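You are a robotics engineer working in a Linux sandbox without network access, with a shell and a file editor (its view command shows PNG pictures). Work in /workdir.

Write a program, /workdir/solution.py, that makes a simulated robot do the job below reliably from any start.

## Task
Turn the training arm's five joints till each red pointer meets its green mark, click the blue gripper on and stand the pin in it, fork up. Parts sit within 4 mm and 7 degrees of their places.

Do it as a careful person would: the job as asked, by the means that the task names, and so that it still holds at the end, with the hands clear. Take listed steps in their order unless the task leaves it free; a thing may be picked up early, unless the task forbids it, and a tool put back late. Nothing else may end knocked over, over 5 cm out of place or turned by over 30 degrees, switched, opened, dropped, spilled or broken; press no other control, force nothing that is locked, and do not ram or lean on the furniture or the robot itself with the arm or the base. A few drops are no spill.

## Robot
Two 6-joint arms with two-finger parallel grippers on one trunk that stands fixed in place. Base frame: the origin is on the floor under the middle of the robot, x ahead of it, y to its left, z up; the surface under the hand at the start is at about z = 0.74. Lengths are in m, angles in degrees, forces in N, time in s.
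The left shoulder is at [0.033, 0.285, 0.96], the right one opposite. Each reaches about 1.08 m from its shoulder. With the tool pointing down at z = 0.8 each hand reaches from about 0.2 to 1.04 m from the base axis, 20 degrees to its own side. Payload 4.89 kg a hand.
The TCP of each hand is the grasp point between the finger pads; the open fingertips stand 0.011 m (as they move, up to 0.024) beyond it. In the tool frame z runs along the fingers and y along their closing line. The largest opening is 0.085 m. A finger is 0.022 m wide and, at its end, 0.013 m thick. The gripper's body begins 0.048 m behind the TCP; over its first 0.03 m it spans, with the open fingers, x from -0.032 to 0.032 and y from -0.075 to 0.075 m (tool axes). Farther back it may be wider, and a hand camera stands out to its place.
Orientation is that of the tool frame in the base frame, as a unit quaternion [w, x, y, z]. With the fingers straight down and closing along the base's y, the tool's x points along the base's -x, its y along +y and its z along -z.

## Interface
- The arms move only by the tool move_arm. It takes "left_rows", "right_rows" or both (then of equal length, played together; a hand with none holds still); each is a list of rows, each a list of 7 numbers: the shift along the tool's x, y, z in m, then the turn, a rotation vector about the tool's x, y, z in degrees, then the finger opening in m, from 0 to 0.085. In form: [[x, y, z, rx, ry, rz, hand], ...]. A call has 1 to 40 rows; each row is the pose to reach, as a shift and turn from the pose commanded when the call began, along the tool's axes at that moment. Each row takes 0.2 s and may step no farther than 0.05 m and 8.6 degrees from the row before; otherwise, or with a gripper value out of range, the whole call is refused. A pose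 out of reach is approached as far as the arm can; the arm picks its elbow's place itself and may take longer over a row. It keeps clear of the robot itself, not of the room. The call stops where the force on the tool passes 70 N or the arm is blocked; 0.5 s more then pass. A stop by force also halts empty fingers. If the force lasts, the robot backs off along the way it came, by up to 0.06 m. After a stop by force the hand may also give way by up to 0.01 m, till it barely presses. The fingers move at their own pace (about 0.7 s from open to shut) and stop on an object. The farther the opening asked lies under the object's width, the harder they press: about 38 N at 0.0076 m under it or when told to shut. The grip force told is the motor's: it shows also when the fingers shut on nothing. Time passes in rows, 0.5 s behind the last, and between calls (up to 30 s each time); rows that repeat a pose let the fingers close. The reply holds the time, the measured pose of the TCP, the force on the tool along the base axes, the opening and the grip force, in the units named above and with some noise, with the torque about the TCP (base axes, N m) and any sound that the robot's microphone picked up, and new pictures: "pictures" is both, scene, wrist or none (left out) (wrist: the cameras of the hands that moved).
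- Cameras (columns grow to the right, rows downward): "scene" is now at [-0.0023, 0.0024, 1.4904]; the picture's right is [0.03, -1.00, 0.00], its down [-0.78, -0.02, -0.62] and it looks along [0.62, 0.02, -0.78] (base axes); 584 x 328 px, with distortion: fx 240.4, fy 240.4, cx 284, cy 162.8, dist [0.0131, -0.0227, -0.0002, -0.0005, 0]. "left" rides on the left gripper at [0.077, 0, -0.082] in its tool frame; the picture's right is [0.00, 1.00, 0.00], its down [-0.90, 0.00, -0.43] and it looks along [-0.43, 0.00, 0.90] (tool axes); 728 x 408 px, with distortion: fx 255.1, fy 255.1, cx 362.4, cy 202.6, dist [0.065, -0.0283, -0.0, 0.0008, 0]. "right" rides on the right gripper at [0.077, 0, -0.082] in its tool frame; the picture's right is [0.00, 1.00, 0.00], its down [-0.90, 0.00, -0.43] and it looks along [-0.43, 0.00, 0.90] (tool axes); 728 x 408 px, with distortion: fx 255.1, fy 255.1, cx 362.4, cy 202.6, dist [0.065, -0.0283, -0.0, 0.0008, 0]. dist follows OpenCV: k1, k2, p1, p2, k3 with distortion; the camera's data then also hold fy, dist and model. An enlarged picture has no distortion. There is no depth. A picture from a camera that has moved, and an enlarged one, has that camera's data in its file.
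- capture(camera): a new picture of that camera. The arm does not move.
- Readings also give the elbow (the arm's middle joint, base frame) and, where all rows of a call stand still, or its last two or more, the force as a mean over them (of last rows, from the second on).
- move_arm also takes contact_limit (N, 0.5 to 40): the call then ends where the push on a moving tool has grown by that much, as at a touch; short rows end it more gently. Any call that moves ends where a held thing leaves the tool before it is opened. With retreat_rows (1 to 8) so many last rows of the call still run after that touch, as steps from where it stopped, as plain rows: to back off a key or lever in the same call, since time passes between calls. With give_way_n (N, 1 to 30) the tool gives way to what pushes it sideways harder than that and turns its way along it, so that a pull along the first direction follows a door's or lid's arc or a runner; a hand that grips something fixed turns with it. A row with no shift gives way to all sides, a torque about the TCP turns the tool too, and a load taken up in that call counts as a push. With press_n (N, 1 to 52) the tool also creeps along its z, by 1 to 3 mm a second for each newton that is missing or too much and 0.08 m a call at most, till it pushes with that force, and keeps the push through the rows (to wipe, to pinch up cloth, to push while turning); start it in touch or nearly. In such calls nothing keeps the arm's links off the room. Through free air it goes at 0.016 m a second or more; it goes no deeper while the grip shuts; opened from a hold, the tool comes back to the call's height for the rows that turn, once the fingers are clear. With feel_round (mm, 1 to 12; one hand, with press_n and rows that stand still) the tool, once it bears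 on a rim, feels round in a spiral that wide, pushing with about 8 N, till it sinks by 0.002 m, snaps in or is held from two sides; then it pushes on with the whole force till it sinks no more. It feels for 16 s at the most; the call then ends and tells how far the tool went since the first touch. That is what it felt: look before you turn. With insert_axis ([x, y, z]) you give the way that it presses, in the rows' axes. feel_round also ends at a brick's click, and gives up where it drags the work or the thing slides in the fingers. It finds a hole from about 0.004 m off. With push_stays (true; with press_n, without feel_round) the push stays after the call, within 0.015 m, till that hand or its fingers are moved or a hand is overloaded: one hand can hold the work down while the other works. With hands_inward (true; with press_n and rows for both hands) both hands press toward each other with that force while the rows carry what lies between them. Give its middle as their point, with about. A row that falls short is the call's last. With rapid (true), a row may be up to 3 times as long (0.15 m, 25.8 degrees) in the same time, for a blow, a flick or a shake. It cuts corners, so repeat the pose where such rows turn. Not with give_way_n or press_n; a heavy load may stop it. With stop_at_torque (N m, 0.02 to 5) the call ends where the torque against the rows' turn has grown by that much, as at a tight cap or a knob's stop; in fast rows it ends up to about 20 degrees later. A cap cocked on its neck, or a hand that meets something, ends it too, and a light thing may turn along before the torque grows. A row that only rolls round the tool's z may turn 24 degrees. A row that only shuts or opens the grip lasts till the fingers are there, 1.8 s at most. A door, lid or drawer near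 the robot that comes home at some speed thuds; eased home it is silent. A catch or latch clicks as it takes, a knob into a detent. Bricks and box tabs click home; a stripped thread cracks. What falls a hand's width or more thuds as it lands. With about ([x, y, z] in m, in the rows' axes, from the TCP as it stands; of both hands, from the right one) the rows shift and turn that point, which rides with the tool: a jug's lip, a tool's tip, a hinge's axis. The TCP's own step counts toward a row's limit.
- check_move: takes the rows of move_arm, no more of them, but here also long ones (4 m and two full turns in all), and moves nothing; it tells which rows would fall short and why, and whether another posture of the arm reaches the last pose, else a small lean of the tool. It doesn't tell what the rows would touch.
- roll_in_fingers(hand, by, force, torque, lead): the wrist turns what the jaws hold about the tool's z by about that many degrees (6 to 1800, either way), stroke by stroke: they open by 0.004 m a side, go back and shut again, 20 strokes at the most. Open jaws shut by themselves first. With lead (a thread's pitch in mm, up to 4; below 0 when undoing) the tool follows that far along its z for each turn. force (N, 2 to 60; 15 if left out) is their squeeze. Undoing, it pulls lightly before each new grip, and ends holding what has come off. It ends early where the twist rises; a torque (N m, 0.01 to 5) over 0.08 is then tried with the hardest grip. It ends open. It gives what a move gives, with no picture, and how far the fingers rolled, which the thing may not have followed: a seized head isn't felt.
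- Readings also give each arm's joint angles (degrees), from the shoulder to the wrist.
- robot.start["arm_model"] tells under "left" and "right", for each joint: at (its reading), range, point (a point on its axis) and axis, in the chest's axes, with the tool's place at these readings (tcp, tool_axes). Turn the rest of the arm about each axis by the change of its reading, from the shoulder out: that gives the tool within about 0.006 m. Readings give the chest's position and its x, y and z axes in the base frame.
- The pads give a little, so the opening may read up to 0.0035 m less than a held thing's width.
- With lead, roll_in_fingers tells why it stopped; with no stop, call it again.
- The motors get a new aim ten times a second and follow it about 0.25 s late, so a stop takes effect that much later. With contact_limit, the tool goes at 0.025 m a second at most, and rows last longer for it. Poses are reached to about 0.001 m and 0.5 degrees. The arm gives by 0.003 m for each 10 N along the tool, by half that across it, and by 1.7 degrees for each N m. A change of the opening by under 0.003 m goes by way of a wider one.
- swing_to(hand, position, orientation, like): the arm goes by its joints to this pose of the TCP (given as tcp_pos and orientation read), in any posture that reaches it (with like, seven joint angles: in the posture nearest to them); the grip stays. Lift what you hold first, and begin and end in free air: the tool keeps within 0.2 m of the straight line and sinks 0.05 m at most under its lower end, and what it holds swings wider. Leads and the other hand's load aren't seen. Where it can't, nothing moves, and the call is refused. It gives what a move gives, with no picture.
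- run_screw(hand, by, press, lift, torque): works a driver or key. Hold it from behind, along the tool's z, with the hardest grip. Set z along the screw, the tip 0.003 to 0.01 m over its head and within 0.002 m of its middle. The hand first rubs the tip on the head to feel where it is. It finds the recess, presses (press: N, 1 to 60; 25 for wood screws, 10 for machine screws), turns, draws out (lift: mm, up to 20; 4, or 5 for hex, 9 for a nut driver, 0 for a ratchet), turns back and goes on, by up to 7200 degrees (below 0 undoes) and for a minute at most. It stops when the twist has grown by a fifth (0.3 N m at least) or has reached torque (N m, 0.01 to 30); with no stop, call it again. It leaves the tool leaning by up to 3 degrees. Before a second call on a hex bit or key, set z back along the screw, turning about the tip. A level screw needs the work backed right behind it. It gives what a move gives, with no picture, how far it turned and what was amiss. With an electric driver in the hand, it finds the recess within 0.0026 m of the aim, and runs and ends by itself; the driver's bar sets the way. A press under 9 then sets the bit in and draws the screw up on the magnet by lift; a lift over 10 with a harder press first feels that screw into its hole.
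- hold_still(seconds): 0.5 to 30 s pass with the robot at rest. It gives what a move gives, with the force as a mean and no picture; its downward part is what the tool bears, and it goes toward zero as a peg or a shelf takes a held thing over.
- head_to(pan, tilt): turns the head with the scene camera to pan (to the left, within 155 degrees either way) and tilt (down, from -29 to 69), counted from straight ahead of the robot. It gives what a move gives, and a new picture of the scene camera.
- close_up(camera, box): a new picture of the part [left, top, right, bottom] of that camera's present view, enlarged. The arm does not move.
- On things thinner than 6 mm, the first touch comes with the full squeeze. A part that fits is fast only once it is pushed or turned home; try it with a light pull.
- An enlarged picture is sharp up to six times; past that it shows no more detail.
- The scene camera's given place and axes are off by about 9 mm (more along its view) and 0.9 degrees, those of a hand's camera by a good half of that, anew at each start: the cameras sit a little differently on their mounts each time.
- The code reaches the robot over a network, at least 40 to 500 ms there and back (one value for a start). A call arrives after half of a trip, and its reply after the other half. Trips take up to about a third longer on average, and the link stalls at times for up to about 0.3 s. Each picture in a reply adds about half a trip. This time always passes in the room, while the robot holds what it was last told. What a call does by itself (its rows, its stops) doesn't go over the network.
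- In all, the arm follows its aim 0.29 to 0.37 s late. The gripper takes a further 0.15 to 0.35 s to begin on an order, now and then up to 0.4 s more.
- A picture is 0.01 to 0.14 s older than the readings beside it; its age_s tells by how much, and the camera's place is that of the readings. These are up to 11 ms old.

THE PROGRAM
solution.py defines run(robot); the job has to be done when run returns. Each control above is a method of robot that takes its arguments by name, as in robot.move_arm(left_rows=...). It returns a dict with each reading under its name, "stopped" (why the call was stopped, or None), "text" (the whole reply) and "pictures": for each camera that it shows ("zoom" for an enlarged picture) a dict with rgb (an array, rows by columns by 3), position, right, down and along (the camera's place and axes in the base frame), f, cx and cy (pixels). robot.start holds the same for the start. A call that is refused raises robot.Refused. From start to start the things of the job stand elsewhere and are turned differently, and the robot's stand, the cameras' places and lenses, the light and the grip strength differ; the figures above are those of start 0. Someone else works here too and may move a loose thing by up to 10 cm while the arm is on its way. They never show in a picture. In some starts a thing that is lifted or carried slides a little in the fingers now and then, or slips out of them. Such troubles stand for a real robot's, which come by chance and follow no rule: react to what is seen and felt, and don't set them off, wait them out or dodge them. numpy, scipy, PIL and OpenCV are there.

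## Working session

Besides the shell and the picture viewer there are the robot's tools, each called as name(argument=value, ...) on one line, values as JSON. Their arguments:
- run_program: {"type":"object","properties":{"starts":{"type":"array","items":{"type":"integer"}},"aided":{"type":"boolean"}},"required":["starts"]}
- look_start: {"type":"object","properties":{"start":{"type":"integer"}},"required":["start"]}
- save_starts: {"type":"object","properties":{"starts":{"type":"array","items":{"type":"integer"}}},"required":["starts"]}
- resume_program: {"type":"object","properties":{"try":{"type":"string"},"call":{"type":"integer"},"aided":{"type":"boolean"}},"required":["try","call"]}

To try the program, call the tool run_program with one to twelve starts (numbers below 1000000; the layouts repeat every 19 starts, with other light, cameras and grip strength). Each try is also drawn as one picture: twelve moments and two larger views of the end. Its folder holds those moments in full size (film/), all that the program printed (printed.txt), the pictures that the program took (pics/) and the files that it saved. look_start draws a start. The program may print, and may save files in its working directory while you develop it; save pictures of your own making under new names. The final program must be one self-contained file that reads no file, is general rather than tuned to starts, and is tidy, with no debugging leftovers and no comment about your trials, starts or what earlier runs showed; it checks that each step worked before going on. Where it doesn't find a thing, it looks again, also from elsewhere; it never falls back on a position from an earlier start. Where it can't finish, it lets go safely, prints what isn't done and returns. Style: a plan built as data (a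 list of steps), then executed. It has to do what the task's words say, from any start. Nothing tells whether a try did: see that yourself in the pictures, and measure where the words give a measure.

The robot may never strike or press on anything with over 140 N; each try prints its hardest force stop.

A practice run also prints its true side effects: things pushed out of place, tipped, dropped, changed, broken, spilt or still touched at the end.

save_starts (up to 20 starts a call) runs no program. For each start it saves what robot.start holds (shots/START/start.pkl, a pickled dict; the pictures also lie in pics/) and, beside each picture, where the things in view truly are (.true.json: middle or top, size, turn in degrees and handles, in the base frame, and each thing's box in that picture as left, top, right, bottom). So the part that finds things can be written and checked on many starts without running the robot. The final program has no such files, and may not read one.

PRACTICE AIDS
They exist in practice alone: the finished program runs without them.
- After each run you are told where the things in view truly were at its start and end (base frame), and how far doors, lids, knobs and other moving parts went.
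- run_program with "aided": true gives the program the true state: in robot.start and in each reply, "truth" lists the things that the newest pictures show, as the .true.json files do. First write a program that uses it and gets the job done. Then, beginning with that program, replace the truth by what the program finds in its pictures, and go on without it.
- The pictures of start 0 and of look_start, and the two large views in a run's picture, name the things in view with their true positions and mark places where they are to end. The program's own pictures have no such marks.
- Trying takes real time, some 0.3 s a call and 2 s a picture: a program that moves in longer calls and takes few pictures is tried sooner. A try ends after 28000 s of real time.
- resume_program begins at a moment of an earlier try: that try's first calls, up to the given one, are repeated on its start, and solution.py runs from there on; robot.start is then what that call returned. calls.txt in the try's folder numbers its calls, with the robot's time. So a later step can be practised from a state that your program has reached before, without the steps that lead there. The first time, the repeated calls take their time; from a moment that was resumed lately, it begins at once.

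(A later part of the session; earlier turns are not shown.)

```bash
cd /workdir && cat src/d_hand.py
```

```text
# ---------------------------------------------------------------- the robot

class Camera:
    """One of the robot's cameras, with the correction of its mount found so far."""

    def __init__(self, robot, name):
        self.robot, self.name = robot, name
        self.lens = robot.start["pictures"][name]
        self.mount = np.zeros(6)
        self.base = None   # the training arm's base plate as this camera places it, once calibrated

    def enlarged(self, given, points, margin, cover=()):
        """A View of the points and a margin in metres round them, from the camera's given pose."""
        local = moved(inv(given @ pose_of(self.mount)), np.reshape(points, (-1, 3)))
        depth = np.maximum(local[:, 2:], 0.03)
        focal, size = self.lens["f"], np.array(self.lens["rgb"].shape[1::-1])
        pixels = local[:, :2] / depth * focal + (self.lens["cx"], self.lens["cy"])
        low, high = (pixels - margin * focal / depth).min(0), (pixels + margin * focal / depth).max(0)
        extent = size * np.clip(((high - low) / size).max(), 1 / 6, 1)
        corner = np.clip((low + high - extent) / 2, 0, size - extent)
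        reply = self.robot.close_up(camera=self.name, box=[int(v) for v in np.r_[corner, corner + extent]])
        return View(reply["pictures"]["zoom"], self.mount, cover)


class Head(Camera):
    def __init__(self, robot):
        super().__init__(robot, "scene")
        self.given = camera_pose(self.lens)

    def face(self, pan, tilt):
        self.given = camera_pose(self.robot.head_to(pan=pan, tilt=tilt)["pictures"]["scene"])

    def view(self, points, margin):
        return self.enlarged(self.given, points, margin)


class Hand(Camera):
    """An arm with its gripper and camera."""

    WIDE = 0.085
    EMPTY = 0.008
    REAL_JOINTS = [0, 1, 3, 4, 5, 6]
    EASY = np.array([(-120, -80, 14, 15, 25, -168), (120, 100, 155, 235, 155, 168)])
    LINK_RADIUS = 0.06
    GIVE = np.array([0.00015, 0.00015, 0.0003])

    def __init__(self, robot, name):
        super().__init__(robot, name)
        model = robot.start["arm_model"][name]
        chest = shift(robot.start["chest position"])
        chest[:3, :3] = np.transpose(robot.start["chest axes"])
        self.rest, self.range, self.points, self.axes = (
            np.array(model[key], float)[self.REAL_JOINTS] for key in ("at", "range", "point", "axis"))
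        self.points, self.axes = moved(chest, self.points), self.axes @ chest[:3, :3].T
        self.tool = shift(model["tcp"])
        self.tool[:3, :3] = Rotation.from_matrix(np.transpose(model["tool_axes"])).as_matrix()
        self.tool = chest @ self.tool
        self.sounds = []
        self.note(robot.start)
        self.aim, self.opening = self.pose, self.WIDE
        self.eye = inv(self.pose) @ camera_pose(self.lens)
        self.home = shift((0.36, np.sign(self.points[0, 1]) * 0.55, 1.17)) @ DOWN
        self.load = None   # (part, its pose in the tool's frame)

    def note(self, reply):
        w, x, y, z = reply[self.name + "_orientation"]
        self.pose = shift(reply[self.name + "_tcp_pos"])
        self.pose[:3, :3] = Rotation.from_quat([x, y, z, w]).as_matrix()
        self.joints = np.array(reply[self.name + "_joint angles"], float)[self.REAL_JOINTS]
        self.force = np.array(reply[self.name + "_contact_force"], float)
        self.width = reply[self.name + "_width"]
        self.rested, self.barred = False, []
        for text in reply["text"].splitlines():
            if text.startswith("heard:"):
                self.sounds += text[6:].replace(",", " ").split()

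    # kinematics

    def forward(self, joints):
        """The tool's pose, and a point on each joint's axis with that axis."""
        pose, points, axes = np.eye(4), [], []
        for point, axis, angle in zip(self.points, self.axes, joints - self.rest):
            points.append(pose[:3, :3] @ point + pose[:3, 3])
            axes.append(pose[:3, :3] @ axis)
            about = turn(axis, angle)
            about[:3, 3] = point - about[:3, :3] @ point
            pose = pose @ about
        return pose @ self.tool, np.array(points), np.array(axes)

    def solve(self, goal, near=None):
        """Joint angles that reach the goal, or None."""
        joints = (self.rest if near is None else near).copy()
        for _ in range(25):
            tool, points, axes = self.forward(joints)
            miss = np.r_[goal[:3, 3] - tool[:3, 3], 0.3 * cv2.Rodrigues(goal[:3, :3] @ tool[:3, :3].T)[0].ravel()]
            if norm(miss) < 1e-4:
                return joints
            slopes = np.vstack([np.cross(axes, tool[:3, 3] - points).T, 0.3 * axes.T])
            step = np.degrees(np.linalg.solve(slopes.T @ slopes + 1e-4 * np.eye(6), slopes.T @ miss))
            joints = joints + step * min(1, 25 / np.abs(step).max())
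            joints[5] = (joints[5] + 180) % 360 - 180
            joints[:5] = np.clip(joints[:5], *self.range[:5].T)
        return None

    def is_easy(self, joints):
        return joints is not None and (joints > self.EASY[0]).all() and (joints < self.EASY[1]).all()

    def room(self, joints, solids, obstacles, floor, spare=0.0):
        """The least gap from the obstacles or the floor to these solids on the tool, or to the rest of
        the hand and arm grown by spare."""
        tool, points, axes = self.forward(joints)
        local = moved(inv(tool), obstacles)
        local = np.vstack([local[(np.abs(local + 0.08 * Z) < 0.17).all(1)], (1, 1, 1)])
        gaps = []
        for index, solid in enumerate(HAND_BODY + solids):
            half, upward = norm(solid.map[:3, :3], axis=0), (tool @ solid.map)[2]
            offsets = np.abs((local - solid.map[:3, 3]) @ (solid.map[:3, :3] / half)) - half
            gap = min(np.sqrt((np.maximum(offsets, 0) ** 2).sum(1).min()), upward[3] - np.abs(upward[:3]).sum() - floor)
            gaps.append(gap - spare * (index < len(HAND_BODY)))
        corner = points[4] + (points[5] - points[4]) @ axes[4] * axes[4]
        bends = [*points[2:5], corner, corner + 0.04 * tool[:3, 2]]
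        for a, b in zip(bends, bends[1:]):
            a = a + 0.02 * (a - b) / norm(a - b)
            share = np.clip((obstacles - a) @ (b - a) / ((b - a) @ (b - a)), 0, 1)
            gap = min(norm(obstacles - a - share[:, None] * (b - a), axis=1).min(), a[2] - floor, b[2] - floor)
            gaps.append(gap - self.LINK_RADIUS - spare)
        return min(*gaps, 0.04)

    def has_room(self, joints, least, *among):
        return self.is_easy(joints) and self.room(joints, *among) > least

    def span(self, start, end):
        """How long the even way between two sets of joint angles is, with a degree counted as 5 mm."""
        tools = [self.forward(joints)[0] for joints in np.linspace(start, end, 5)]
        return 4 * (np.array([apart(a, b) for a, b in zip(tools, tools[1:])]) * (1, 0.005)).max() + 1e-6

    def detours(self, pose, joints):
        """Joint angles of places to pass through near a pose: drawn back, raised or moved aside."""
        poses = [shift(up * Z) @ backed(pose, back) for back, up in (
            (0.04, 0), (0.08, 0), (0.15, 0), (0, 0.06), (0, 0.13), (0, 0.21), (0.1, 0.2))]
        poses += [shift(side * axis + up * Z) @ pose
                  for axis, side, up in product((X, Y), (-0.07, 0.07), (0.01, 0.18))]
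        found = [self.solve(via, joints) for via in poses]
        return [via for via in found if via is not None] + [joints - (0, lift, 0, 0, 0, 0) for lift in (5, 12, 22)]

    def allowed(self, stops):
        """Whether the robot finds the way from here through these joint angles clear of its own body."""
        stops = [self.joints, *stops]
        way = [joints for a, b in zip(stops, stops[1:]) for joints in np.linspace(a, b, 2 + int(self.span(a, b) / 0.2))[1:]]
        rows = self.rows([self.forward(joints)[0] for joints in way[:40]])
        try:
            return "fall short" not in self.robot.check_move(**{self.name + "_rows": rows})["text"]
        except self.robot.Refused:
            return False

    def may_reach(self, stops):
        """The same, without asking again about much the same posture until the arm has moved."""
        if any(np.abs(stops[-1] - joints).max() < 4 for joints in self.barred):
            return False
        if self.allowed(stops):
            return True
        self.barred.append(stops[-1])
        return False

    # motion

    def rows(self, poses):
        return [[*map(float, vector_of(inv(self.aim) @ pose)), float(self.opening)] for pose in poses]

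    def follow(self, poses, **options):
        """Play the poses; False if the move was stopped or fell short."""
        self.sounds = []
        for first in range(0, len(poses), 40):
            some = poses[first:first + 40]
            reply = self.robot.move_arm(**{self.name + "_rows": self.rows(some)}, **options)
            self.note(reply)
            if reply["stopped"] or apart(self.pose, some[-1])[0] > 0.012:
                self.aim = self.pose
                return False
            self.aim = some[-1]
        return True

    def glide(self, goal, step=0.015, **options):
        """Go straight to the goal, keeping the offset by which the arm now follows its aim."""
        return self.follow(line(self.aim, self.aim @ inv(self.pose) @ goal, step), **options)

    def nudge(self, goal, ahead=np.eye(4)):
        """Make up for most of the way from the measured pose to the goal, plus a step ahead; then rest."""
        aim = ahead @ self.aim @ pose_of(0.6 * vector_of(inv(self.pose) @ goal))
        self.follow(line(self.aim, aim, 0.005, 2) + [aim] * 3)

    def settle(self, goal, within=0.0005):
        """Bring the measured pose onto a goal in free air."""
        if apart(self.pose, goal)[0] > 0.003:
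            self.glide(goal, 0.005)
        for _ in range(4):
            distance, angle = apart(self.pose, goal)
            if distance < within and angle < 0.4:
                break
            self.nudge(goal)

    def relax(self, free_force):
        """Give way until the hand no longer pushes on what it grips."""
        for _ in range(3):
            push = (self.force - free_force) @ self.pose[:3, :3]
            if norm(push) < 2:
                break
            self.follow([self.aim @ shift(np.clip(push * self.GIVE, -0.003, 0.003))] * 4)

    def set_fingers(self, opening):
        opening = float(np.clip(opening, 0, self.WIDE))
        if opening != self.opening:
            self.opening = opening
            self.follow([self.aim])

    def pause(self, seconds=0.5):
        self.note(self.robot.hold_still(seconds=seconds))
        self.rested = True

    def blindness(self, hold):
        """By how many degrees the camera looks too nearly along the axis of a thing held like this."""
        sight = moved(hold, self.eye[:3, 3]) - hold[:3, 3]
        return max(0.0, 40 - np.degrees(np.arccos(abs(sight[2]) / norm(sight))))

    def carrying(self, pose):
        """The tool's pose that has its load at the given pose."""
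        return pose @ inv(self.load[1])

    def load_at(self, tool):
        """Where the middle of the load is with the tool at that pose."""
        return self.load[0].middle(tool @ self.load[1])

    def outline(self):
        """The solids that ride on the tool."""
        return finger_solids(self.width) + (placed(self.load[0].solids, self.load[1]) if self.load else [])

    # looking

    def viewpoint(self, target, distance, bearing, slant):
        """The tool's pose that has the target in the camera's picture, clear of the fingers,
        seen along a bearing and slant degrees off plumb."""
        sight = self.eye @ turn(X, 13)
        tool = turn(Z, bearing) @ turn(Y, np.degrees(np.arccos(sight[2, 2])) - slant) @ DOWN
        eye = tool @ sight
        return shift(target - distance * eye[:3, 2] - eye[:3, 3]) @ tool

    def view(self, points, margin):
        if not self.rested:
            self.pause()
        return self.enlarged(self.pose @ self.eye, points, margin, placed(finger_solids(self.width), self.pose))
```

```bash
cd /workdir && sed -n 1,420p src/e_job.py
```

```text
# ---------------------------------------------------------------- the job

class Job:
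    """What is known of the bench, and the steps of the work."""

    TABLE = 0.74
    STAND_OFF = 0.06   # where a straight approach begins
    PLAY = 0.016       # how much wider than a thing the fingers open
    ON_MARK = 3.0      # degrees
    STAYS = (0.0004, 0.0004, 0.1)   # how well the base plate's place repeats from one view to the next

    def __init__(self, robot):
        self.head = Head(robot)
        self.hands = [Hand(robot, "right"), Hand(robot, "left")]
        self.hand = self.hands[0]
        self.base = None
        self.angles = np.array(LEAFLET_ANGLES)
        self.unread = 0     # how many joints, from the turret on, may have moved since they were read
        self.views = []     # those of the last reading
        self.mounted = []
        self.loose = {}
        self.walls = np.zeros((0, 3))
        self.edge = 0.0     # the x of the bench's near edge
        self.before = None  # a wide view of the bench while the pin stood in its block, and that pin
        self.setbacks = 0   # of the step in hand

    # what stands where

    @property
    def table(self):
        return self.TABLE if self.base is None else self.base[2, 3]

    def flange(self, angles=None):
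        return link_poses(self.base, self.angles if angles is None else angles)[5]

    def arm(self, angles=None, base=None, parts=None):
        """The training arm with the parts on it; what is not given is as it stands."""
        base, angles = self.base if base is None else base, self.angles if angles is None else angles
        flange = link_poses(base, angles)[5]
        return arm_solids(base, angles) + [solid for part in (self.mounted if parts is None else parts)
                                           for solid in placed(part.solids, flange @ part.seat)]

    def things(self, angles=None, without=None):
        return self.arm(angles) + [
            solid for name, solids in self.loose.items() if name != without for solid in solids]

    def obstacles(self, angles=None, without=None):
        return np.vstack([surface(self.things(angles, without)), surface(TRUNK, 0.06), self.walls])

    # getting about

    def low_stops(self, goal):
        """Tool poses from which to come up to the goal from any side, with the load low until it is near."""
        hand = self.hand
        target = hand.load_at(goal)
        for bearing, (radius, drop) in product(range(0, 360, 30), (
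                (0.05, -0.005), (0.1, 0.08), (0.1, 1), (0.14, 1), (0.27, 1))):
            place = target + moved(turn(Z, bearing), (radius, 0, 0))
            place[2] = max(target[2] - drop, self.table + 0.06)
            for tool in (goal, hand.aim) if drop == 1 and apart(goal, hand.aim)[1] > 20 else (goal,):
                yield shift(place - hand.load_at(tool)) @ tool

    def hazards(self, tools):
        """For the straight way between any two tool poses, its length times the odds that a load
        that falls there is lost: they grow with height, over the training arm and near the bench's edge."""
        places = np.array([self.hand.load_at(tool) for tool in tools])
        ways = np.linspace(places[:, None], places, 11)
        height = np.maximum(ways[..., 2] - self.table, 0)
        over_arm = KDTree(surface(self.arm())[:, :2]).query(ways[..., :2], distance_upper_bound=0.02)[0] < 1
        over_edge = 0.5 * np.exp(np.minimum((self.edge - ways[..., 0]) / (0.015 + 0.2 * height), 0.7))
        odds = 0.02 + height * (0.2 + 1.6 * over_arm) + over_edge
        turns = np.arccos(np.clip((np.einsum("aij,bij->ab", tools[:, :3, :3], tools[:, :3, :3]) - 1) / 2, -1, 1))
        return odds.mean(0) * np.maximum(norm(ways[-1] - ways[0], axis=2), 0.29 * turns)

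    def route(self, goal):
        """Poses along a free way for the working hand to the goal, or None."""
        hand = self.hand
        among = hand.outline(), self.obstacles(), self.table
        start, end = hand.solve(hand.aim, hand.joints), hand.solve(goal)
        start = hand.joints if start is None else start
        if not hand.has_room(end, 0, *among):
            return None
        ends = [(hand.aim, hand.room(start, *among)), (goal, hand.room(end, *among))]
        vias = hand.detours(hand.aim, start) + hand.detours(goal, end)
        vias += [hand.solve(tool, end) for tool in self.low_stops(goal)] if hand.load else []
        stops = np.array([start, end] + [via for via in vias if hand.has_room(via, 0, *among)])
        tolls = 5 + (5000 * self.hazards(np.array([hand.forward(stop)[0] for stop in stops])) if hand.load else 0)

        def leg(a, b, wanted):
            """The even way between two stops, slower where it is narrow; None if it is too narrow."""
            length, share, way = hand.span(a, b), 0.0, []
            while share < 1:
                joints = a + (b - a) * share
                way.append(hand.forward(joints)[0])
                gap = hand.room(joints, *among)
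                if gap < min(wanted, *(least - 0.002 + apart(way[-1], pose)[0] / 8 for pose, least in ends)):
                    return None
                share += np.clip(gap, 0.006, 0.035) / length
            return way + [hand.forward(b)[0]]

        for wanted in (0.015, 0.008, 0.003) if hand.load else (0.025, 0.01, 0.003):
            lengths, legs = norm(stops[:, None] - stops, axis=2) + tolls, {}
            while (before := dijkstra(lengths, indices=0, return_predecessors=True)[1])[1] >= 0:
                hops = [(before[1], 1)]
                while hops[0][0]:
                    hops.insert(0, (before[hops[0][0]], hops[0][0]))
                for hop in sorted(set(hops) - set(legs), key=min):
                    legs[hop] = leg(stops[hop[0]], stops[hop[1]], wanted)
                    if not legs[hop]:
                        break
                else:
                    if hand.allowed([stops[b] for _, b in hops]):
                        return [pose for hop in hops for pose in legs[hop]][1:-1] + [goal]
                    hop = max(hops, key=lambda hop: lengths[hop])
                lengths[hop] = 0
        return None

    def travel(self, goal):
        """Go to the goal; False, with nothing moved, if there is no free way."""
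        way = self.route(goal)
        if way and not self.hand.follow(way):
            self.hand.pause()
            self.check_load()
            raise Stuck(f"the {self.hand.name} hand was stopped on its way")
        return bool(way)

    def go(self, goal):
        if not self.travel(goal):
            raise Stuck(f"the {self.hand.name} hand has no free way")

    def stand_before(self, target, distance, bearing, slant):
        """Bring the hand's camera as near to that viewpoint as it can get, and open an empty hand wide."""
        hand = self.hand
        among = hand.outline() + finger_solids(Hand.WIDE), self.obstacles(), self.table
        for share, other, more in product((1, 0.7, 0.4), (0, -12, 12, -25), (0, 0.04, 0.09)):
            goal = hand.viewpoint(target, distance + more, bearing * share, slant + other)
            if hand.has_room(hand.solve(goal), 0.025, *among) and self.travel(goal):
                if not hand.load:
                    hand.set_fingers(Hand.WIDE)
                return True
        return False

    def use(self, hand):
        """Make this the working hand."""
        if hand is not self.hand:
            self.park()
            self.hand = hand
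        if hand.base is None:
            self.calibrate()
        self.base = hand.base

    def is_parked(self):
        return apart(self.hand.pose, self.hand.home)[0] < 0.02

    def park(self):
        if not self.is_parked():
            self.go(self.hand.home)

    def clear_view(self):
        """Take both hands up and to the sides."""
        for hand in self.hands:
            raised = shift(max(0.0, self.TABLE + 0.38 - hand.aim[2, 3]) * Z) @ hand.aim
            if not hand.follow(line(hand.aim, raised, 0.035) + line(raised, hand.home, 0.035)):
                raise Stuck(f"the {hand.name} hand did not get to its side")

    # measuring the training arm

    def fit_arm(self, camera, views, place=(0, 0, 0), angle=0, mount=(0, 0), **options):
        """Fit the arm to a camera's views; return its base, its angles and the camera's mount.

        The spreads are: place as (metres across, metres up, degrees), angle in degrees, mount as (metres, degrees).
        """
        def model(changes):
            for view in views:
                view.pose = view.given @ pose_of(camera.mount + changes[11:])
            return self.arm(self.angles + changes[6:11], self.base @ pose_of(changes[:6]))

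        spread = np.r_[place[0], place[0], place[1], 0, 0, place[2], np.ones(5) * angle, np.repeat(mount, 3)]
        changes = fit(model, spread, views, **options)
        return self.base @ pose_of(changes[:6]), self.angles + changes[6:11], camera.mount + changes[11:]

    def link_support(self, views, link, angles):
        others = self.arm(angles)[len(arm_solids(self.base, angles)):]
        others += arm_solids(self.base, angles, [k for k in range(6) if k != link])
        return support(arm_solids(self.base, angles, [link]), views, others)

    def tip(self):
        poses = link_poses(self.base, self.angles)
        return [poses[4][:3, 3], moved(poses[5], (0, 0, 0.07 + 0.04 * len(self.mounted)))]

    def middle(self):
        return np.mean([pose[:3, 3] for pose in link_poses(self.base, self.angles)], axis=0)

    def arm_view(self, camera):
        return camera.view([pose[:3, 3] for pose in link_poses(self.base, self.angles)] + self.tip(), 0.05)

    def close_views(self):
        """The whole arm and its tip, as the working hand sees them."""
        return [self.arm_view(self.hand), self.hand.view(self.tip(), 0.03)]

    def note_surroundings(self):
        self.walls, self.edge = surroundings(self.head.view(BENCH, 0), self.base, self.arm())

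    def find_arm(self):
        head = self.head
        head.face(*[(0, 50), (20, 42), (-20, 42), (0, 62)][self.setbacks % 4])
        wide = head.view(BENCH, 0)
        for guess in likeliest(wide, arm_solids(np.eye(4), self.angles), arm_guesses(wide, self.TABLE), 0.025)[:4]:
            self.base = guess
            view = self.arm_view(head)
            self.base, _, mount = self.fit_arm(head, [view], (0.03, 0, 6), mount=(0.007, 0.7),
                                               spans=(0.015,), reaches=WIDEST)
            if support(self.arm(), [view]) > 0.4:
                head.mount = mount
                self.note_surroundings()
                return
        raise Stuck("the training arm is not to be seen")

    def calibrate(self):
        """Find the working hand's camera mount, and the arm, from views all round."""
        hand, views = self.hand, []
        for bearing, slant in ((0, 40), (55, 45), (20, 8), (-55, 45)):
            if self.stand_before(self.middle(), 0.27, bearing, slant):
                views += self.close_views()
                if len(views) == 2:
                    self.base = self.fit_arm(hand, views[:1], (0.015, 0.015, 2), spans=(0.04, 0.012))[0]
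        if len(views) < 6:
            raise Stuck(f"the {hand.name} hand cannot get round the training arm")
        self.base, _, hand.mount = self.fit_arm(hand, views[::2], (0.01, 0.01, 2), 0, (0.005, 0.5), spans=(0.02, 0.008))
        self.base, self.angles, hand.mount = self.fit_arm(hand, views, (0.005, 0.005, 1), 2, (0.003, 0.5))
        if not self.confirm_angles(views, 5):
            raise Stuck("the joints do not show clearly")
        hand.base = self.base

    def measure_arm(self):
        """Calibrate the first hand on the arm, and the head on what that hand found."""
        head = self.head
        self.use(self.hands[0])
        self.park()
        head.mount = self.fit_arm(head, [self.arm_view(head)], mount=(0.006, 0.6), spans=(0.04, 0.012), reaches=WIDEST)[2]
        self.note_surroundings()

    def shows(self, joint, views):
        """Whether the views bear out the joint's angle, by some link that it carries."""
        return any(self.link_support(views, link, self.angles) > 0.5 for link in range(joint + 1, 6))

    def confirm_angles(self, views, count):
        """Whether the views bear out the first so many joints; one that is not as thought is tried all round."""
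        for joint in range(count):
            if not self.shows(joint, views):
                tries = [self.angles + change * np.eye(5)[joint] for change in sorted(range(-180, 180, 2), key=abs)]
                best = max(tries, key=lambda angles: self.link_support(views, joint + 1, angles))
                if self.link_support(views, joint + 1, best) < SURE:
                    return False
                self.angles = best
                self.angles = self.fit_arm(self.hand, views, self.STAYS, 2)[1]
        return True

    def near_seat(self, part, views, heights=(0,)):
        """Where the views show the part in or on its seat, or None."""
        below = self.mounted[:self.mounted.index(part)] if part in self.mounted else self.mounted
        others = self.arm(parts=below)
        seat = self.flange() @ part.seat
        poses = [fitted(part.solids, seat @ shift(height * Z), views, (0.001, 0.001, 0.003, 2, 2, 4), others, seat)
                 for height in heights]
        pose, share = best_of(part.solids, poses, views, others)
        if share < SURE:
            return None
        return rolled(pose, views, others, 10, 10) if part is PIN else pose

    def sits(self, part, views):
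        """Whether the views show the part home in its seat."""
        pose = self.near_seat(part, views)
        return pose is not None and np.less(apart(self.flange() @ part.seat, pose), (0.0025, 6)).all()

    def is_read(self):
        return not self.unread

    def read_arm(self):
        """Measure the joint angles and see that the mounted parts sit; in doubt, from more sides."""
        views, spread = [], np.where(np.arange(5) < self.unread, 3, 0.1)
        for bearing in (0, 40, -40):
            if self.stand_before(self.middle(), 0.24 + 0.02 * self.setbacks, bearing, 45):
                views += self.close_views()
                self.angles = self.fit_arm(self.hand, views, self.STAYS, spread, reaches=WIDER)[1]
                if self.sits(self.mounted[-1], views) if self.mounted else self.shows(self.unread - 1, views):
                    break
        if not views:
            raise Stuck("there is no free place to look at the training arm from")
        while self.mounted and not self.sits(self.mounted[-1], views):
            print(f"The {self.mounted.pop().name} does not sit in its place.")
        if not self.mounted and not self.confirm_angles(views, self.unread):
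            print("The joints do not show clearly; going by what the hand felt.")
        self.unread, self.views = 0, views

    # gripping

    def fits(self, hand, tools, width, clouds, spare=0.0):
        """Whether the open hand has room at each pose, and on its way in there, among that pose's obstacles."""
        fingers, ways = finger_solids(width + self.PLAY), []
        for tool, cloud in zip(tools, clouds):
            stops = []
            for back in np.linspace(0, self.STAND_OFF, 4):
                stops.append(hand.solve(backed(tool, back), stops[-1] if stops else None))
                if not hand.has_room(stops[-1], 0.0025, fingers, cloud, self.table, spare):
                    return False
            ways.append([stops[-1], stops[0]])
        return all(map(hand.may_reach, ways))

    def pick_one(self, options):
        """The first of the options; after setbacks, a later one."""
        some = list(islice(options, 1 + self.setbacks // 2))
        return some[-1] if some else None

    def close_in(self, tool, width):
        """From the stand-off, go in and grip; return the force on the hand as it was in free air."""
        hand = self.hand
        hand.pause()
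        free_force, stand_off = hand.force, hand.aim
        if not hand.glide(tool, 0.004, contact_limit=6):
            hand.follow(line(hand.aim, stand_off, 0.008))
            raise Stuck("the fingers touched something on their way in")
        hand.settle(tool)
        hand.set_fingers(0)
        if abs(hand.width - width + 0.001) > 0.004:
            raise Stuck("the fingers did not close on what they should")
        return free_force

    def let_go(self):
        hand = self.hand
        hand.load = None
        hand.set_fingers(hand.width + self.PLAY)
        hand.follow(line(hand.aim, backed(hand.aim, self.STAND_OFF), 0.008))

    # turning the joints

    def felt_angles(self, link, hold, guess):
        """The joint angles that the pose of the gripping hand implies."""
        def miss(angles):
            off = vector_of(inv(link_poses(self.base, angles)[link] @ hold) @ self.hand.pose)
            return np.r_[off[:3] / MM, off[3:], (angles - guess) / 20]

        return least_squares(miss, guess).x

    def ways_to_turn(self, joint, aim):
        """Links to hold, with the hold, its width and the angles that one stroke then gets to.

        Long strokes and handy holds come first. The joints before this one are led onto their
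        marks too, except by the mounted gripper, which that would pull off.
        """
        rest = aim - self.angles[joint]
        counts = sorted({int(abs(rest) / STROKES[joint] * finer) + 1 for finer in (1, 2, 4)})
        handles = FOREARM if joint < 3 else CAPPED_FLANGE if self.mounted else FLANGE
        for strokes, handle in product(counts, handles):
            goal = self.angles.copy()
            goal[joint] += rest / strokes
            if handles is not CAPPED_FLANGE:
                goal[:joint] = MARKS[:joint]
            stages = np.linspace(self.angles, goal, 4)
            frames = np.array([link_poses(self.base, angles)[handle.link] @ handle.frame for angles in stages])
            clouds = [self.obstacles(angles) for angles in stages]
            for grasp in sorted(grasps(handle.grip), key=lambda grasp: grasp.doubt + awkwardness(frames @ grasp.tool)):
                if self.fits(self.hand, frames @ grasp.tool, grasp.width, clouds):
                    yield handle.link, handle.frame @ grasp.tool, grasp.width, goal

    def is_on_mark(self, joint):
        return abs(self.angles[joint] - MARKS[joint]) < self.ON_MARK

    def turn_joint(self, joint, aim=0.0):
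        """Grip the arm and lead the joint one stroke towards the aim, which is its mark unless given."""
        self.empty_hand()
        self.use(self.hands[self.setbacks // 3 % 2])
        hand, choice = self.hand, self.pick_one(self.ways_to_turn(joint, aim))
        if not choice:
            raise Stuck(f"there is no room to turn the {JOINTS[joint]}")
        link, hold, width, goal = choice
        start = link_poses(self.base, self.angles)[link]
        hand.set_fingers(width + self.PLAY)
        self.go(backed(start @ hold, self.STAND_OFF))
        free_force = self.close_in(start @ hold, width)

        self.unread, lead, asked = link, inv(start) @ hand.aim, goal
        way = np.linspace(self.angles, goal, 2 + int(np.abs(goal - self.angles).max() / 2.5))[1:]
        for _ in range(4):
            poses = [link_poses(self.base, angles)[link] @ lead for angles in way]
            went = hand.follow(poses + poses[-1:] * 2, contact_limit=30)
            self.angles = self.felt_angles(link, hold, goal)
            if not went:
                raise Stuck(f"the {JOINTS[joint]} resisted")
            if (np.abs(goal - self.angles) < (0.4, 0.4, 0.4, 0.7, 0.7)).all() or abs(goal[joint]) > self.ON_MARK:
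                break
            asked = asked + np.clip(0.7 * (goal - self.angles), -1.5, 1.5)
            way = [asked]
        hand.relax(free_force)
        self.let_go()

    def offset(self, angles):
        """How far the pin's place is from where it is with every pointer on its mark."""
        ends = [moved(self.flange(some) @ PIN.seat, [0 * Z, 0.035 * Z]) for some in (angles, MARKS)]
        return norm(ends[0] - ends[1], axis=1).max()

    def is_true(self):
        too_late = bool(self.mounted or self.hand.load)
        return too_late or self.offset(self.angles) < 0.0012 and np.abs(self.angles - MARKS).max() < 1

    def true_up(self):
        """Take out what the joints are still off by, all at once, with the flange in the fingers."""
        self.turn_joint(4)

    def has_kept(self):
        return self.offset(self.angles) < 0.0025

    def bring_back(self):
        """Turn back the joint that takes the pin's place farthest off."""
        self.turn_joint(int(np.argmax([self.offset(alone) for alone in np.diag(self.angles)])))

    # finding the loose things

    def lookouts(self):
        """Cameras with a wide view of the bench, from one place after another."""
```

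```bash
cd /workdir && sed -n 420,820p src/e_job.py
```

```text
        """Cameras with a wide view of the bench, from one place after another."""
        for pan, tilt, aside in ((0, 50, 0), (10, 60, 0), (25, 45, 0.45)):
            self.park()
            self.head.face(pan, tilt)
            yield self.head, self.head.view(BENCH + aside * Y, 0)
        for x, y in ((0, 0.2), (0, -0.2), (-0.15, 0), (0.12, 0.05)):
            spot = moved(self.base, (x, y, 0))
            if self.stand_before(spot, 0.38, -200 * y, 15):
                yield self.hand, self.hand.view(spot, 0.2)

    def on_bench(self, places):
        """Those of the places that are not far from the training arm, set down on the bench."""
        x, y, z = self.base[:3, 3]
        return [np.r_[place[:2], z] for place in places if -0.32 < place[0] - x < 0.45 and -0.45 < place[1] - y < 0.7]

    def patches(self, view, colour, least, most):
        """Places under patches of that colour and size, the nearest to the arm first."""
        found = self.on_bench(spots(view, colour, self.table + 0.012, least, most))
        return sorted(found, key=lambda place: norm(place - self.base[:3, 3]))[:4]

    def find_block(self, camera, wide):
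        for spot in self.patches(wide, "black", 0.04, 0.12):
            view = camera.view(spot + 0.02 * Z, 0.06)
            pose, share = best_match(view, BLOCK, turned_about(spot, whole=180), 0.024, self.arm())
            if share > SURE:
                self.loose["block"] = placed(BLOCK, pose)
                return pose
        return None

    def standing_at(self, part, camera, spot):
        view = camera.view(spot + 0.025 * Z, 0.04)
        pose, share = best_match(view, part.solids, turned_about(spot, whole=180), 0.012, self.things())
        return pose if share > FAIR else None

    def lying_at(self, part, camera, spot, span):
        view, others = camera.view(spot + 0.02 * Z, 0.04 + span), self.things()
        pose, share = fallen(part, view, spot, span, others)
        if camera is self.hand and FAINT < share < SURE:
            return best_of(part.solids, [propped(part, pose, [view], others)], [view], others, IN_SIGHT)
        return pose, share

    def pin_suspects(self, camera, wide):
        """Places where the bench has changed, then those where something like the pin shows."""
        if self.before and apart(self.before[0].pose, wide.pose)[1] < 2:
            yield from self.on_bench(changes_since(self.before[0], wide, self.table + 0.009, self.before[1]))[:2]
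        places = self.on_bench(specks(wide, self.table + 0.009, self.things()))[:8]
        matches = sorted((self.lying_at(PIN, camera, spot, 0.026) for spot in places), key=lambda match: -match[1])
        yield from self.on_bench(PIN.middle(pose) for pose, share in matches[:3] if share > FAINT)

    def look_closely(self, part, spot):
        self.use(self.hands[int(spot[1] > 0.2)])
        for bearing in (0, 60 * np.sign(self.base[1, 3] - spot[1])):
            if self.stand_before(spot, 0.2, bearing, 25):
                pose, share = self.lying_at(part, self.hand, spot, 0.02)
                if share > SURE:
                    return pose
        return None

    def sightings(self, part):
        """The part's pose, or None, from one look after another: on its seat, standing as usual, fallen over."""
        yield self.near_seat(part, self.views, np.linspace(0, part.depth, 4))
        for camera, wide in self.lookouts():
            block = self.find_block(camera, wide)
            if part is GRIPPER:
                if block is not None:
                    self.loose[PIN.name] = placed(PIN.solids, block)
                suspects = self.patches(wide, "blue", 0.01, 0.05)
                if self.setbacks % 3 < 2:
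                    yield from (self.standing_at(part, camera, spot) for spot in suspects)
            else:
                for x in HOLES if block is not None else ():
                    pose = self.standing_at(part, camera, moved(block, (x * MM, 0, HOLE_FLOOR)))
                    if pose is not None and not self.before:
                        self.before = wide, placed(part.solids, pose)
                    yield pose
                suspects = self.pin_suspects(camera, wide)
            yield from (self.look_closely(part, spot) for spot in suspects)

    def find(self, part):
        """The part's pose as it is now, with both hands at the sides."""
        self.loose.pop(part.name, None)
        pose = next((pose for pose in self.sightings(part) if pose is not None), None)
        if pose is None:
            raise Stuck(f"the {part.name} is not to be seen")
        self.loose[part.name] = placed(part.solids, pose)
        self.park()
        return pose

    def side_views(self, part, pose):
        return [self.hand.view(surface(placed(part.solids, pose)), 0.012) for bearing in (-50, 50)
                if self.stand_before(part.middle(pose), 0.19, bearing, 30)]

    def look_again(self, part, pose, side_views):
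        """From the stand-off, the part's exact pose."""
        others = self.things(without=part.name)
        view = self.hand.view(surface(placed(part.solids, pose)), 0.012)
        around = turned_about(pose[:3, 3], shift(-pose[:3, 3]) @ pose)
        matches = [best_match(view, part.solids, [pose], 0.003, others),
                   best_match(view, part.solids, around[-7:] + around[:8], 0.01, others)]
        pose, share = max(matches, key=lambda match: match[1])
        views = side_views + [view]
        if side_views and share > FAINT:
            level = fitted(part.solids, pose, views, ON_LEVEL, others, reaches=WIDER)
            pose = level if is_upright(level) else propped(part, level, views, others)
            share = max(share, support(placed(part.solids, pose), [view], others))
        if share < SURE:
            raise Stuck(f"the {part.name} is no longer where it was")
        return pose

    # carrying a part

    def seats(self, part, angles=None):
        """The part's seat, both ways round."""
        return [self.flange(angles) @ part.seat @ turn(Z, yaw) for yaw in (0, 180)]

    def free_places(self, part, rests):
        """Poses for the part on bare bench, well away from everything, and handy for its seat."""
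        cloud = np.vstack([self.obstacles(without=part.name), surface(self.arm(MARKS))])[:, :2]
        around = [moved(self.base, (x, y, 0)) for x in (-0.1, -0.03, 0.04) for y in (-0.24, -0.2, 0.2, 0.27)]
        around.sort(key=lambda spot: -min(0.13, norm(cloud - spot[:2], axis=1).min()))
        return [shift(spot) @ turn(Z, yaw) @ rest
                for rest in rests for spot in around[:3] for yaw in (90, 0, 180, 270)]

    def ways_to_carry(self, part, pose, targets, hands, angles=None):
        """Hands and grasps with room both at the part and at one of the targets, the handiest first."""
        others = self.obstacles(angles, without=part.name)
        cloud = np.vstack([others, surface(placed(part.solids, pose))])
        options = [grasp for grasp in part_grasps(part, pose) if tilt_of(pose @ grasp.tool) < 80]
        rated = [(doubt + 1.5 * self.hand.blindness(tool) + awkwardness([pose @ tool, target @ tool]), g, t)
                 for g, (tool, _, doubt) in enumerate(options) for t, target in enumerate(targets)
                 if tilt_of(target @ tool) < 95]
        rated = sorted((cost + 25 * (hand.base is None), h, g, t) for h, hand in enumerate(hands) for cost, g, t in rated)

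        @cache
        def reaches(hand, g, spare):
            return self.fits(hand, [pose @ options[g].tool], options[g].width, [cloud], spare)

        for spare, (_, h, g, t) in product((0.012, 0.0), rated):
            hand, (tool, width, _) = hands[h], options[g]
            if reaches(hand, g, spare) and self.fits(hand, [targets[t] @ tool], width, [others], spare):
                yield hand, tool, width

    def fetch(self, part, pose, targets):
        """Pick the part up so that it can be brought to one of the targets."""
        side_views, choice = [], None
        self.loose[part.name] = placed(part.solids, pose)
        for _ in range(4):
            choice = (choice and self.pick_one(self.ways_to_carry(part, pose, targets, [self.hand]))
                      or self.pick_one(self.ways_to_carry(part, pose, targets, self.hands)))
            if not choice:
                raise Stuck(f"there is no room to grip the {part.name}")
            hand, hold, width = choice
            side_views = side_views if hand is self.hand else []
            self.use(hand)
            if not side_views and (tilt_of(pose @ hold) > 20 or not is_upright(pose)):
                side_views = self.side_views(part, pose)
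            hand.set_fingers(width + self.PLAY)
            self.go(backed(pose @ hold, self.STAND_OFF))
            planned, pose = pose, self.look_again(part, pose, side_views)
            self.loose[part.name] = placed(part.solids, pose)
            hold = min((grasp.tool for grasp in part_grasps(part, pose)),
                       key=lambda tool: np.dot(apart(hold, tool), (2000, 1)))
            near = np.less(apart(planned, pose), (0.004, 8)).all()
            if near and self.fits(hand, [pose @ hold], width, [self.obstacles()]):
                break
        else:
            raise Stuck(f"the {part.name} does not stay where it is seen")
        hand.follow(line(hand.aim, backed(pose @ hold, self.STAND_OFF)))
        self.close_in(pose @ hold, width)
        hand.load, self.views = (part, inv(hold)), []
        del self.loose[part.name]
        hand.follow(line(hand.aim, shift(0.03 * Z) @ hand.aim, 0.003))
        self.check_load()

    def check_load(self):
        if self.hand.load and self.hand.width < Hand.EMPTY:
            raise Stuck(f"the {self.hand.load[0].name} slipped out of the fingers")

    def bring(self, targets, height):
        """Carry the load to that height over the handiest target at which the hand has room; return that one."""
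        hand, cloud = self.hand, self.obstacles()
        for target in sorted(targets, key=lambda target: round(awkwardness([hand.carrying(target)]))):
            tool = hand.carrying(target)
            if self.fits(hand, [tool], hand.width, [cloud]) and self.travel(shift(height * Z) @ tool):
                return target
        raise Stuck(f"there is no room to bring the {hand.load[0].name} where it should go")

    def put_down(self, places):
        hand, part = self.hand, self.hand.load[0]
        place = self.bring(places, 0.03)
        self.look_at_load()
        hand.settle(shift(0.015 * Z) @ hand.carrying(place))
        if hand.glide(shift(0.003 * Z) @ hand.carrying(place), 0.001, contact_limit=4):
            hand.glide(shift(-0.002 * Z) @ hand.carrying(place), 0.0004, contact_limit=2)
        self.loose[part.name] = placed(part.solids, place)
        self.let_go()

    def empty_hand(self):
        if self.hand.load:
            part = self.hand.load[0]
            self.put_down(self.free_places(part, part.rests[:2]))

    def within_reach(self, part, pose):
        """Whether the part can be taken from there to its seat once the joints are on their marks."""
        return any(self.ways_to_carry(part, pose, self.seats(part, MARKS), self.hands, MARKS))

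    def set_aside(self, part, pose):
        """Move the part to a free place within reach of its seat; if the arm hangs over it, swing that away first."""
        rests = part.rests[:2] + [inv(footprint(part, pose)[0])]

        @cache
        def good_places(rest):
            return [place for place in self.free_places(part, [rests[rest]]) if self.within_reach(part, place)]

        for swing, rest in product((0, -50, 50), range(3)):
            places, angles = good_places(rest), self.angles + swing * np.eye(5)[0]
            if any(self.ways_to_carry(part, pose, places, self.hands, angles)):
                if swing:
                    self.turn_joint(0, angles[0])
                    self.read_arm()
                    self.park()
                self.fetch(part, pose, places)
                self.put_down(places)
                return
        raise Stuck(f"there is no room to grip the {part.name}")

    def make_room(self):
        """If the turned arm would hang over the blue gripper, set that aside first."""
        self.empty_hand()
        pose = self.find(GRIPPER)
        if not self.within_reach(GRIPPER, pose):
            self.set_aside(GRIPPER, pose)

    # mounting a part

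    def look_at_load(self, *points):
        """Measure how the part lies in the fingers, in a view that also shows the points.

        Returns the view, or None if the part does not show clearly in it.
        """
        hand = self.hand
        part, held = hand.load
        view = hand.view(np.vstack([surface(placed(part.solids, hand.pose @ held)), *points]), 0.012)
        self.check_load()
        pose, share = in_fingers(part, hand.pose, held, view, self.things())
        if share < FAIR:
            return None
        hand.load = part, inv(hand.pose) @ pose
        return view

    def sight(self, seat):
        """Measure, in one picture, the held part and its seat; return where the seat really is."""
        hand = self.hand
        part, held = hand.load
        view = self.look_at_load(moved(seat, (0, 0, -0.02)))
        if view is None:
            raise Stuck(f"the {part.name} does not show clearly in the fingers")
        if (np.abs(vector_of(inv(held) @ hand.load[1])) > (0.004, 0.004, 0.004, 6, 6, 18)).any():
            raise Stuck(f"the {part.name} slid in the fingers")
        near = self.arm()[len(arm_solids(self.base, self.angles, range(4))):]
        cover = placed(part.solids, hand.pose @ hand.load[1])
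        return fitted(placed(near, inv(seat)), seat, [view], (0.001, 0.001, 0.0002, 0, 0, 0), cover)

    def feel_home(self, seat):
        """Lower the held part in small steps, yielding where the seat's rim pushes it; whether it went home."""
        hand, part, bumps, aside = self.hand, self.hand.load[0], 0, np.zeros(2)
        hand.pause(1.5)
        free_force = hand.force
        for _ in range(70):
            height = (inv(seat) @ hand.pose @ hand.load[1])[2, 3]
            push = (hand.force - free_force) @ seat[:3, :3]
            last_bit = height < 0.002
            bumped = push[2] > (5.5 if last_bit and part.clicks else 2.8)
            if "snap" in hand.sounds if part.clicks else height < 0.0003 or bumped and last_bit:
                return True
            bumps += bumped
            if bumps > 5 or height < -0.003:
                break
            if norm(push[:2]) > (0.8 if bumped else 1.7):
                aside += np.clip(0.00025 * push[:2], -0.0007, 0.0007)
            elif not bumped:
                aside *= 0.8
            step = 0.0008 if bumped else -0.0005 if last_bit else -0.001
            hand.nudge(hand.carrying(seat @ shift((*aside, height))), shift(step * seat[:3, 2]))
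            self.check_load()
        hand.follow(line(hand.aim, shift((part.depth + 0.01 - height) * seat[:3, 2]) @ hand.aim, 0.002))
        return False

    def insert(self):
        """Bring the held part over its seat, aim it by sight, lower it home and let go."""
        hand, part = self.hand, self.hand.load[0]
        expected = self.bring(self.seats(part), part.depth + 0.02)
        for gap in (0.006, 0.003):
            seat = self.sight(expected)
            hand.settle(hand.carrying(seat @ shift((part.depth + gap) * Z)))
        self.unread = 5
        if not self.feel_home(self.sight(expected)):
            raise Stuck(f"the {part.name} did not go home")
        self.let_go()
        self.mounted.append(part)

    def is_mounted(self, part):
        return part in self.mounted

    def mount(self, part):
        if self.setbacks % 4 == 3 or self.hand.load and self.hand.load[0] is not part:
            self.empty_hand()
        if not self.hand.load:
            pose = self.find(part)
            if not self.within_reach(part, pose):
                self.set_aside(part, pose)
                return
            self.fetch(part, pose, self.seats(part))
        self.insert()

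    # setbacks

    def recover(self):
        """Let go of whatever is gripped but not carried, and have the joints read anew."""
        hand = self.hand
        hand.pause(1.5)
        if hand.load and hand.width < Hand.EMPTY:
            hand.load = None
            hand.set_fingers(self.PLAY)
        if not hand.load and not hand.opening:
            self.let_go()
        if hand.base is not None:
            self.unread = 5

    def leave_safely(self):
        for action in (self.empty_hand, self.park) if self.base is not None else ():
            try:
                action()
            except (Stuck, self.hand.robot.Refused) as reason:
                print(f"While clearing the hands: {reason}.")


# ---------------------------------------------------------------- the plan

# check tells whether the step holds; one without is done once its action has gone through.
# A step is carried out up to `runs` times; the work goes on without one that is not `needed`.
Step = namedtuple("Step", "words action check details runs needed", defaults=(None, (), 10, True))

PLAN = [
    Step("take the hands out of view", Job.clear_view),
    Step("find the training arm", Job.find_arm),
    Step("measure the training arm", Job.measure_arm),
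    Step("read the joints", Job.read_arm, Job.is_read, runs=100),
    Step("get the blue gripper out of the arm's way", Job.make_room, runs=4, needed=False),
    *(Step(f"turn the {name} to its mark", Job.turn_joint, Job.is_on_mark, (joint,))
      for joint, name in enumerate(JOINTS)),
    Step("true the joints up", Job.true_up, Job.is_true, runs=3, needed=False),
    Step("bring back joints that gave way", Job.bring_back, Job.has_kept, runs=5, needed=False),
    Step("click the blue gripper on", Job.mount, Job.is_mounted, (GRIPPER,), runs=12),
    Step("stand the pin in the gripper", Job.mount, Job.is_mounted, (PIN,), runs=12),
    Step("take the hands clear", Job.park, Job.is_parked),
]
MOST_SETBACKS = 10


def execute(plan, job):
    """Always carry out the first step that does not hold; return the steps that are left undone."""
    runs, setbacks = Counter(), Counter()

    def holds(step):
        return step.check(job, *step.details) if step.check else runs[step.words] > setbacks[step.words]

    def spent(step):
        return runs[step.words] >= step.runs or setbacks[step.words] >= MOST_SETBACKS

    def next_step():
        return next((step for step in plan if not holds(step) and (step.needed or not spent(step))), None)

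    while (step := next_step()) and not spent(step):
        runs[step.words] += 1
        job.setbacks = setbacks[step.words]
        try:
            step.action(job, *step.details)
        except (Stuck, job.hand.robot.Refused) as reason:
            print(f"While trying to {step.words}: {reason}.")
            setbacks[step.words] += 1
            job.recover()
    if step:
        job.leave_safely()
    return [step for step in plan if step.needed and not holds(step)]


def run(robot):
    undone = execute(PLAN, Job(robot))
    if undone:
        print("Not done: " + "; ".join(step.words for step in undone) + ".")
    else:
        print("Done: the pointers are on their marks, the gripper is on and the pin stands in it.")
```

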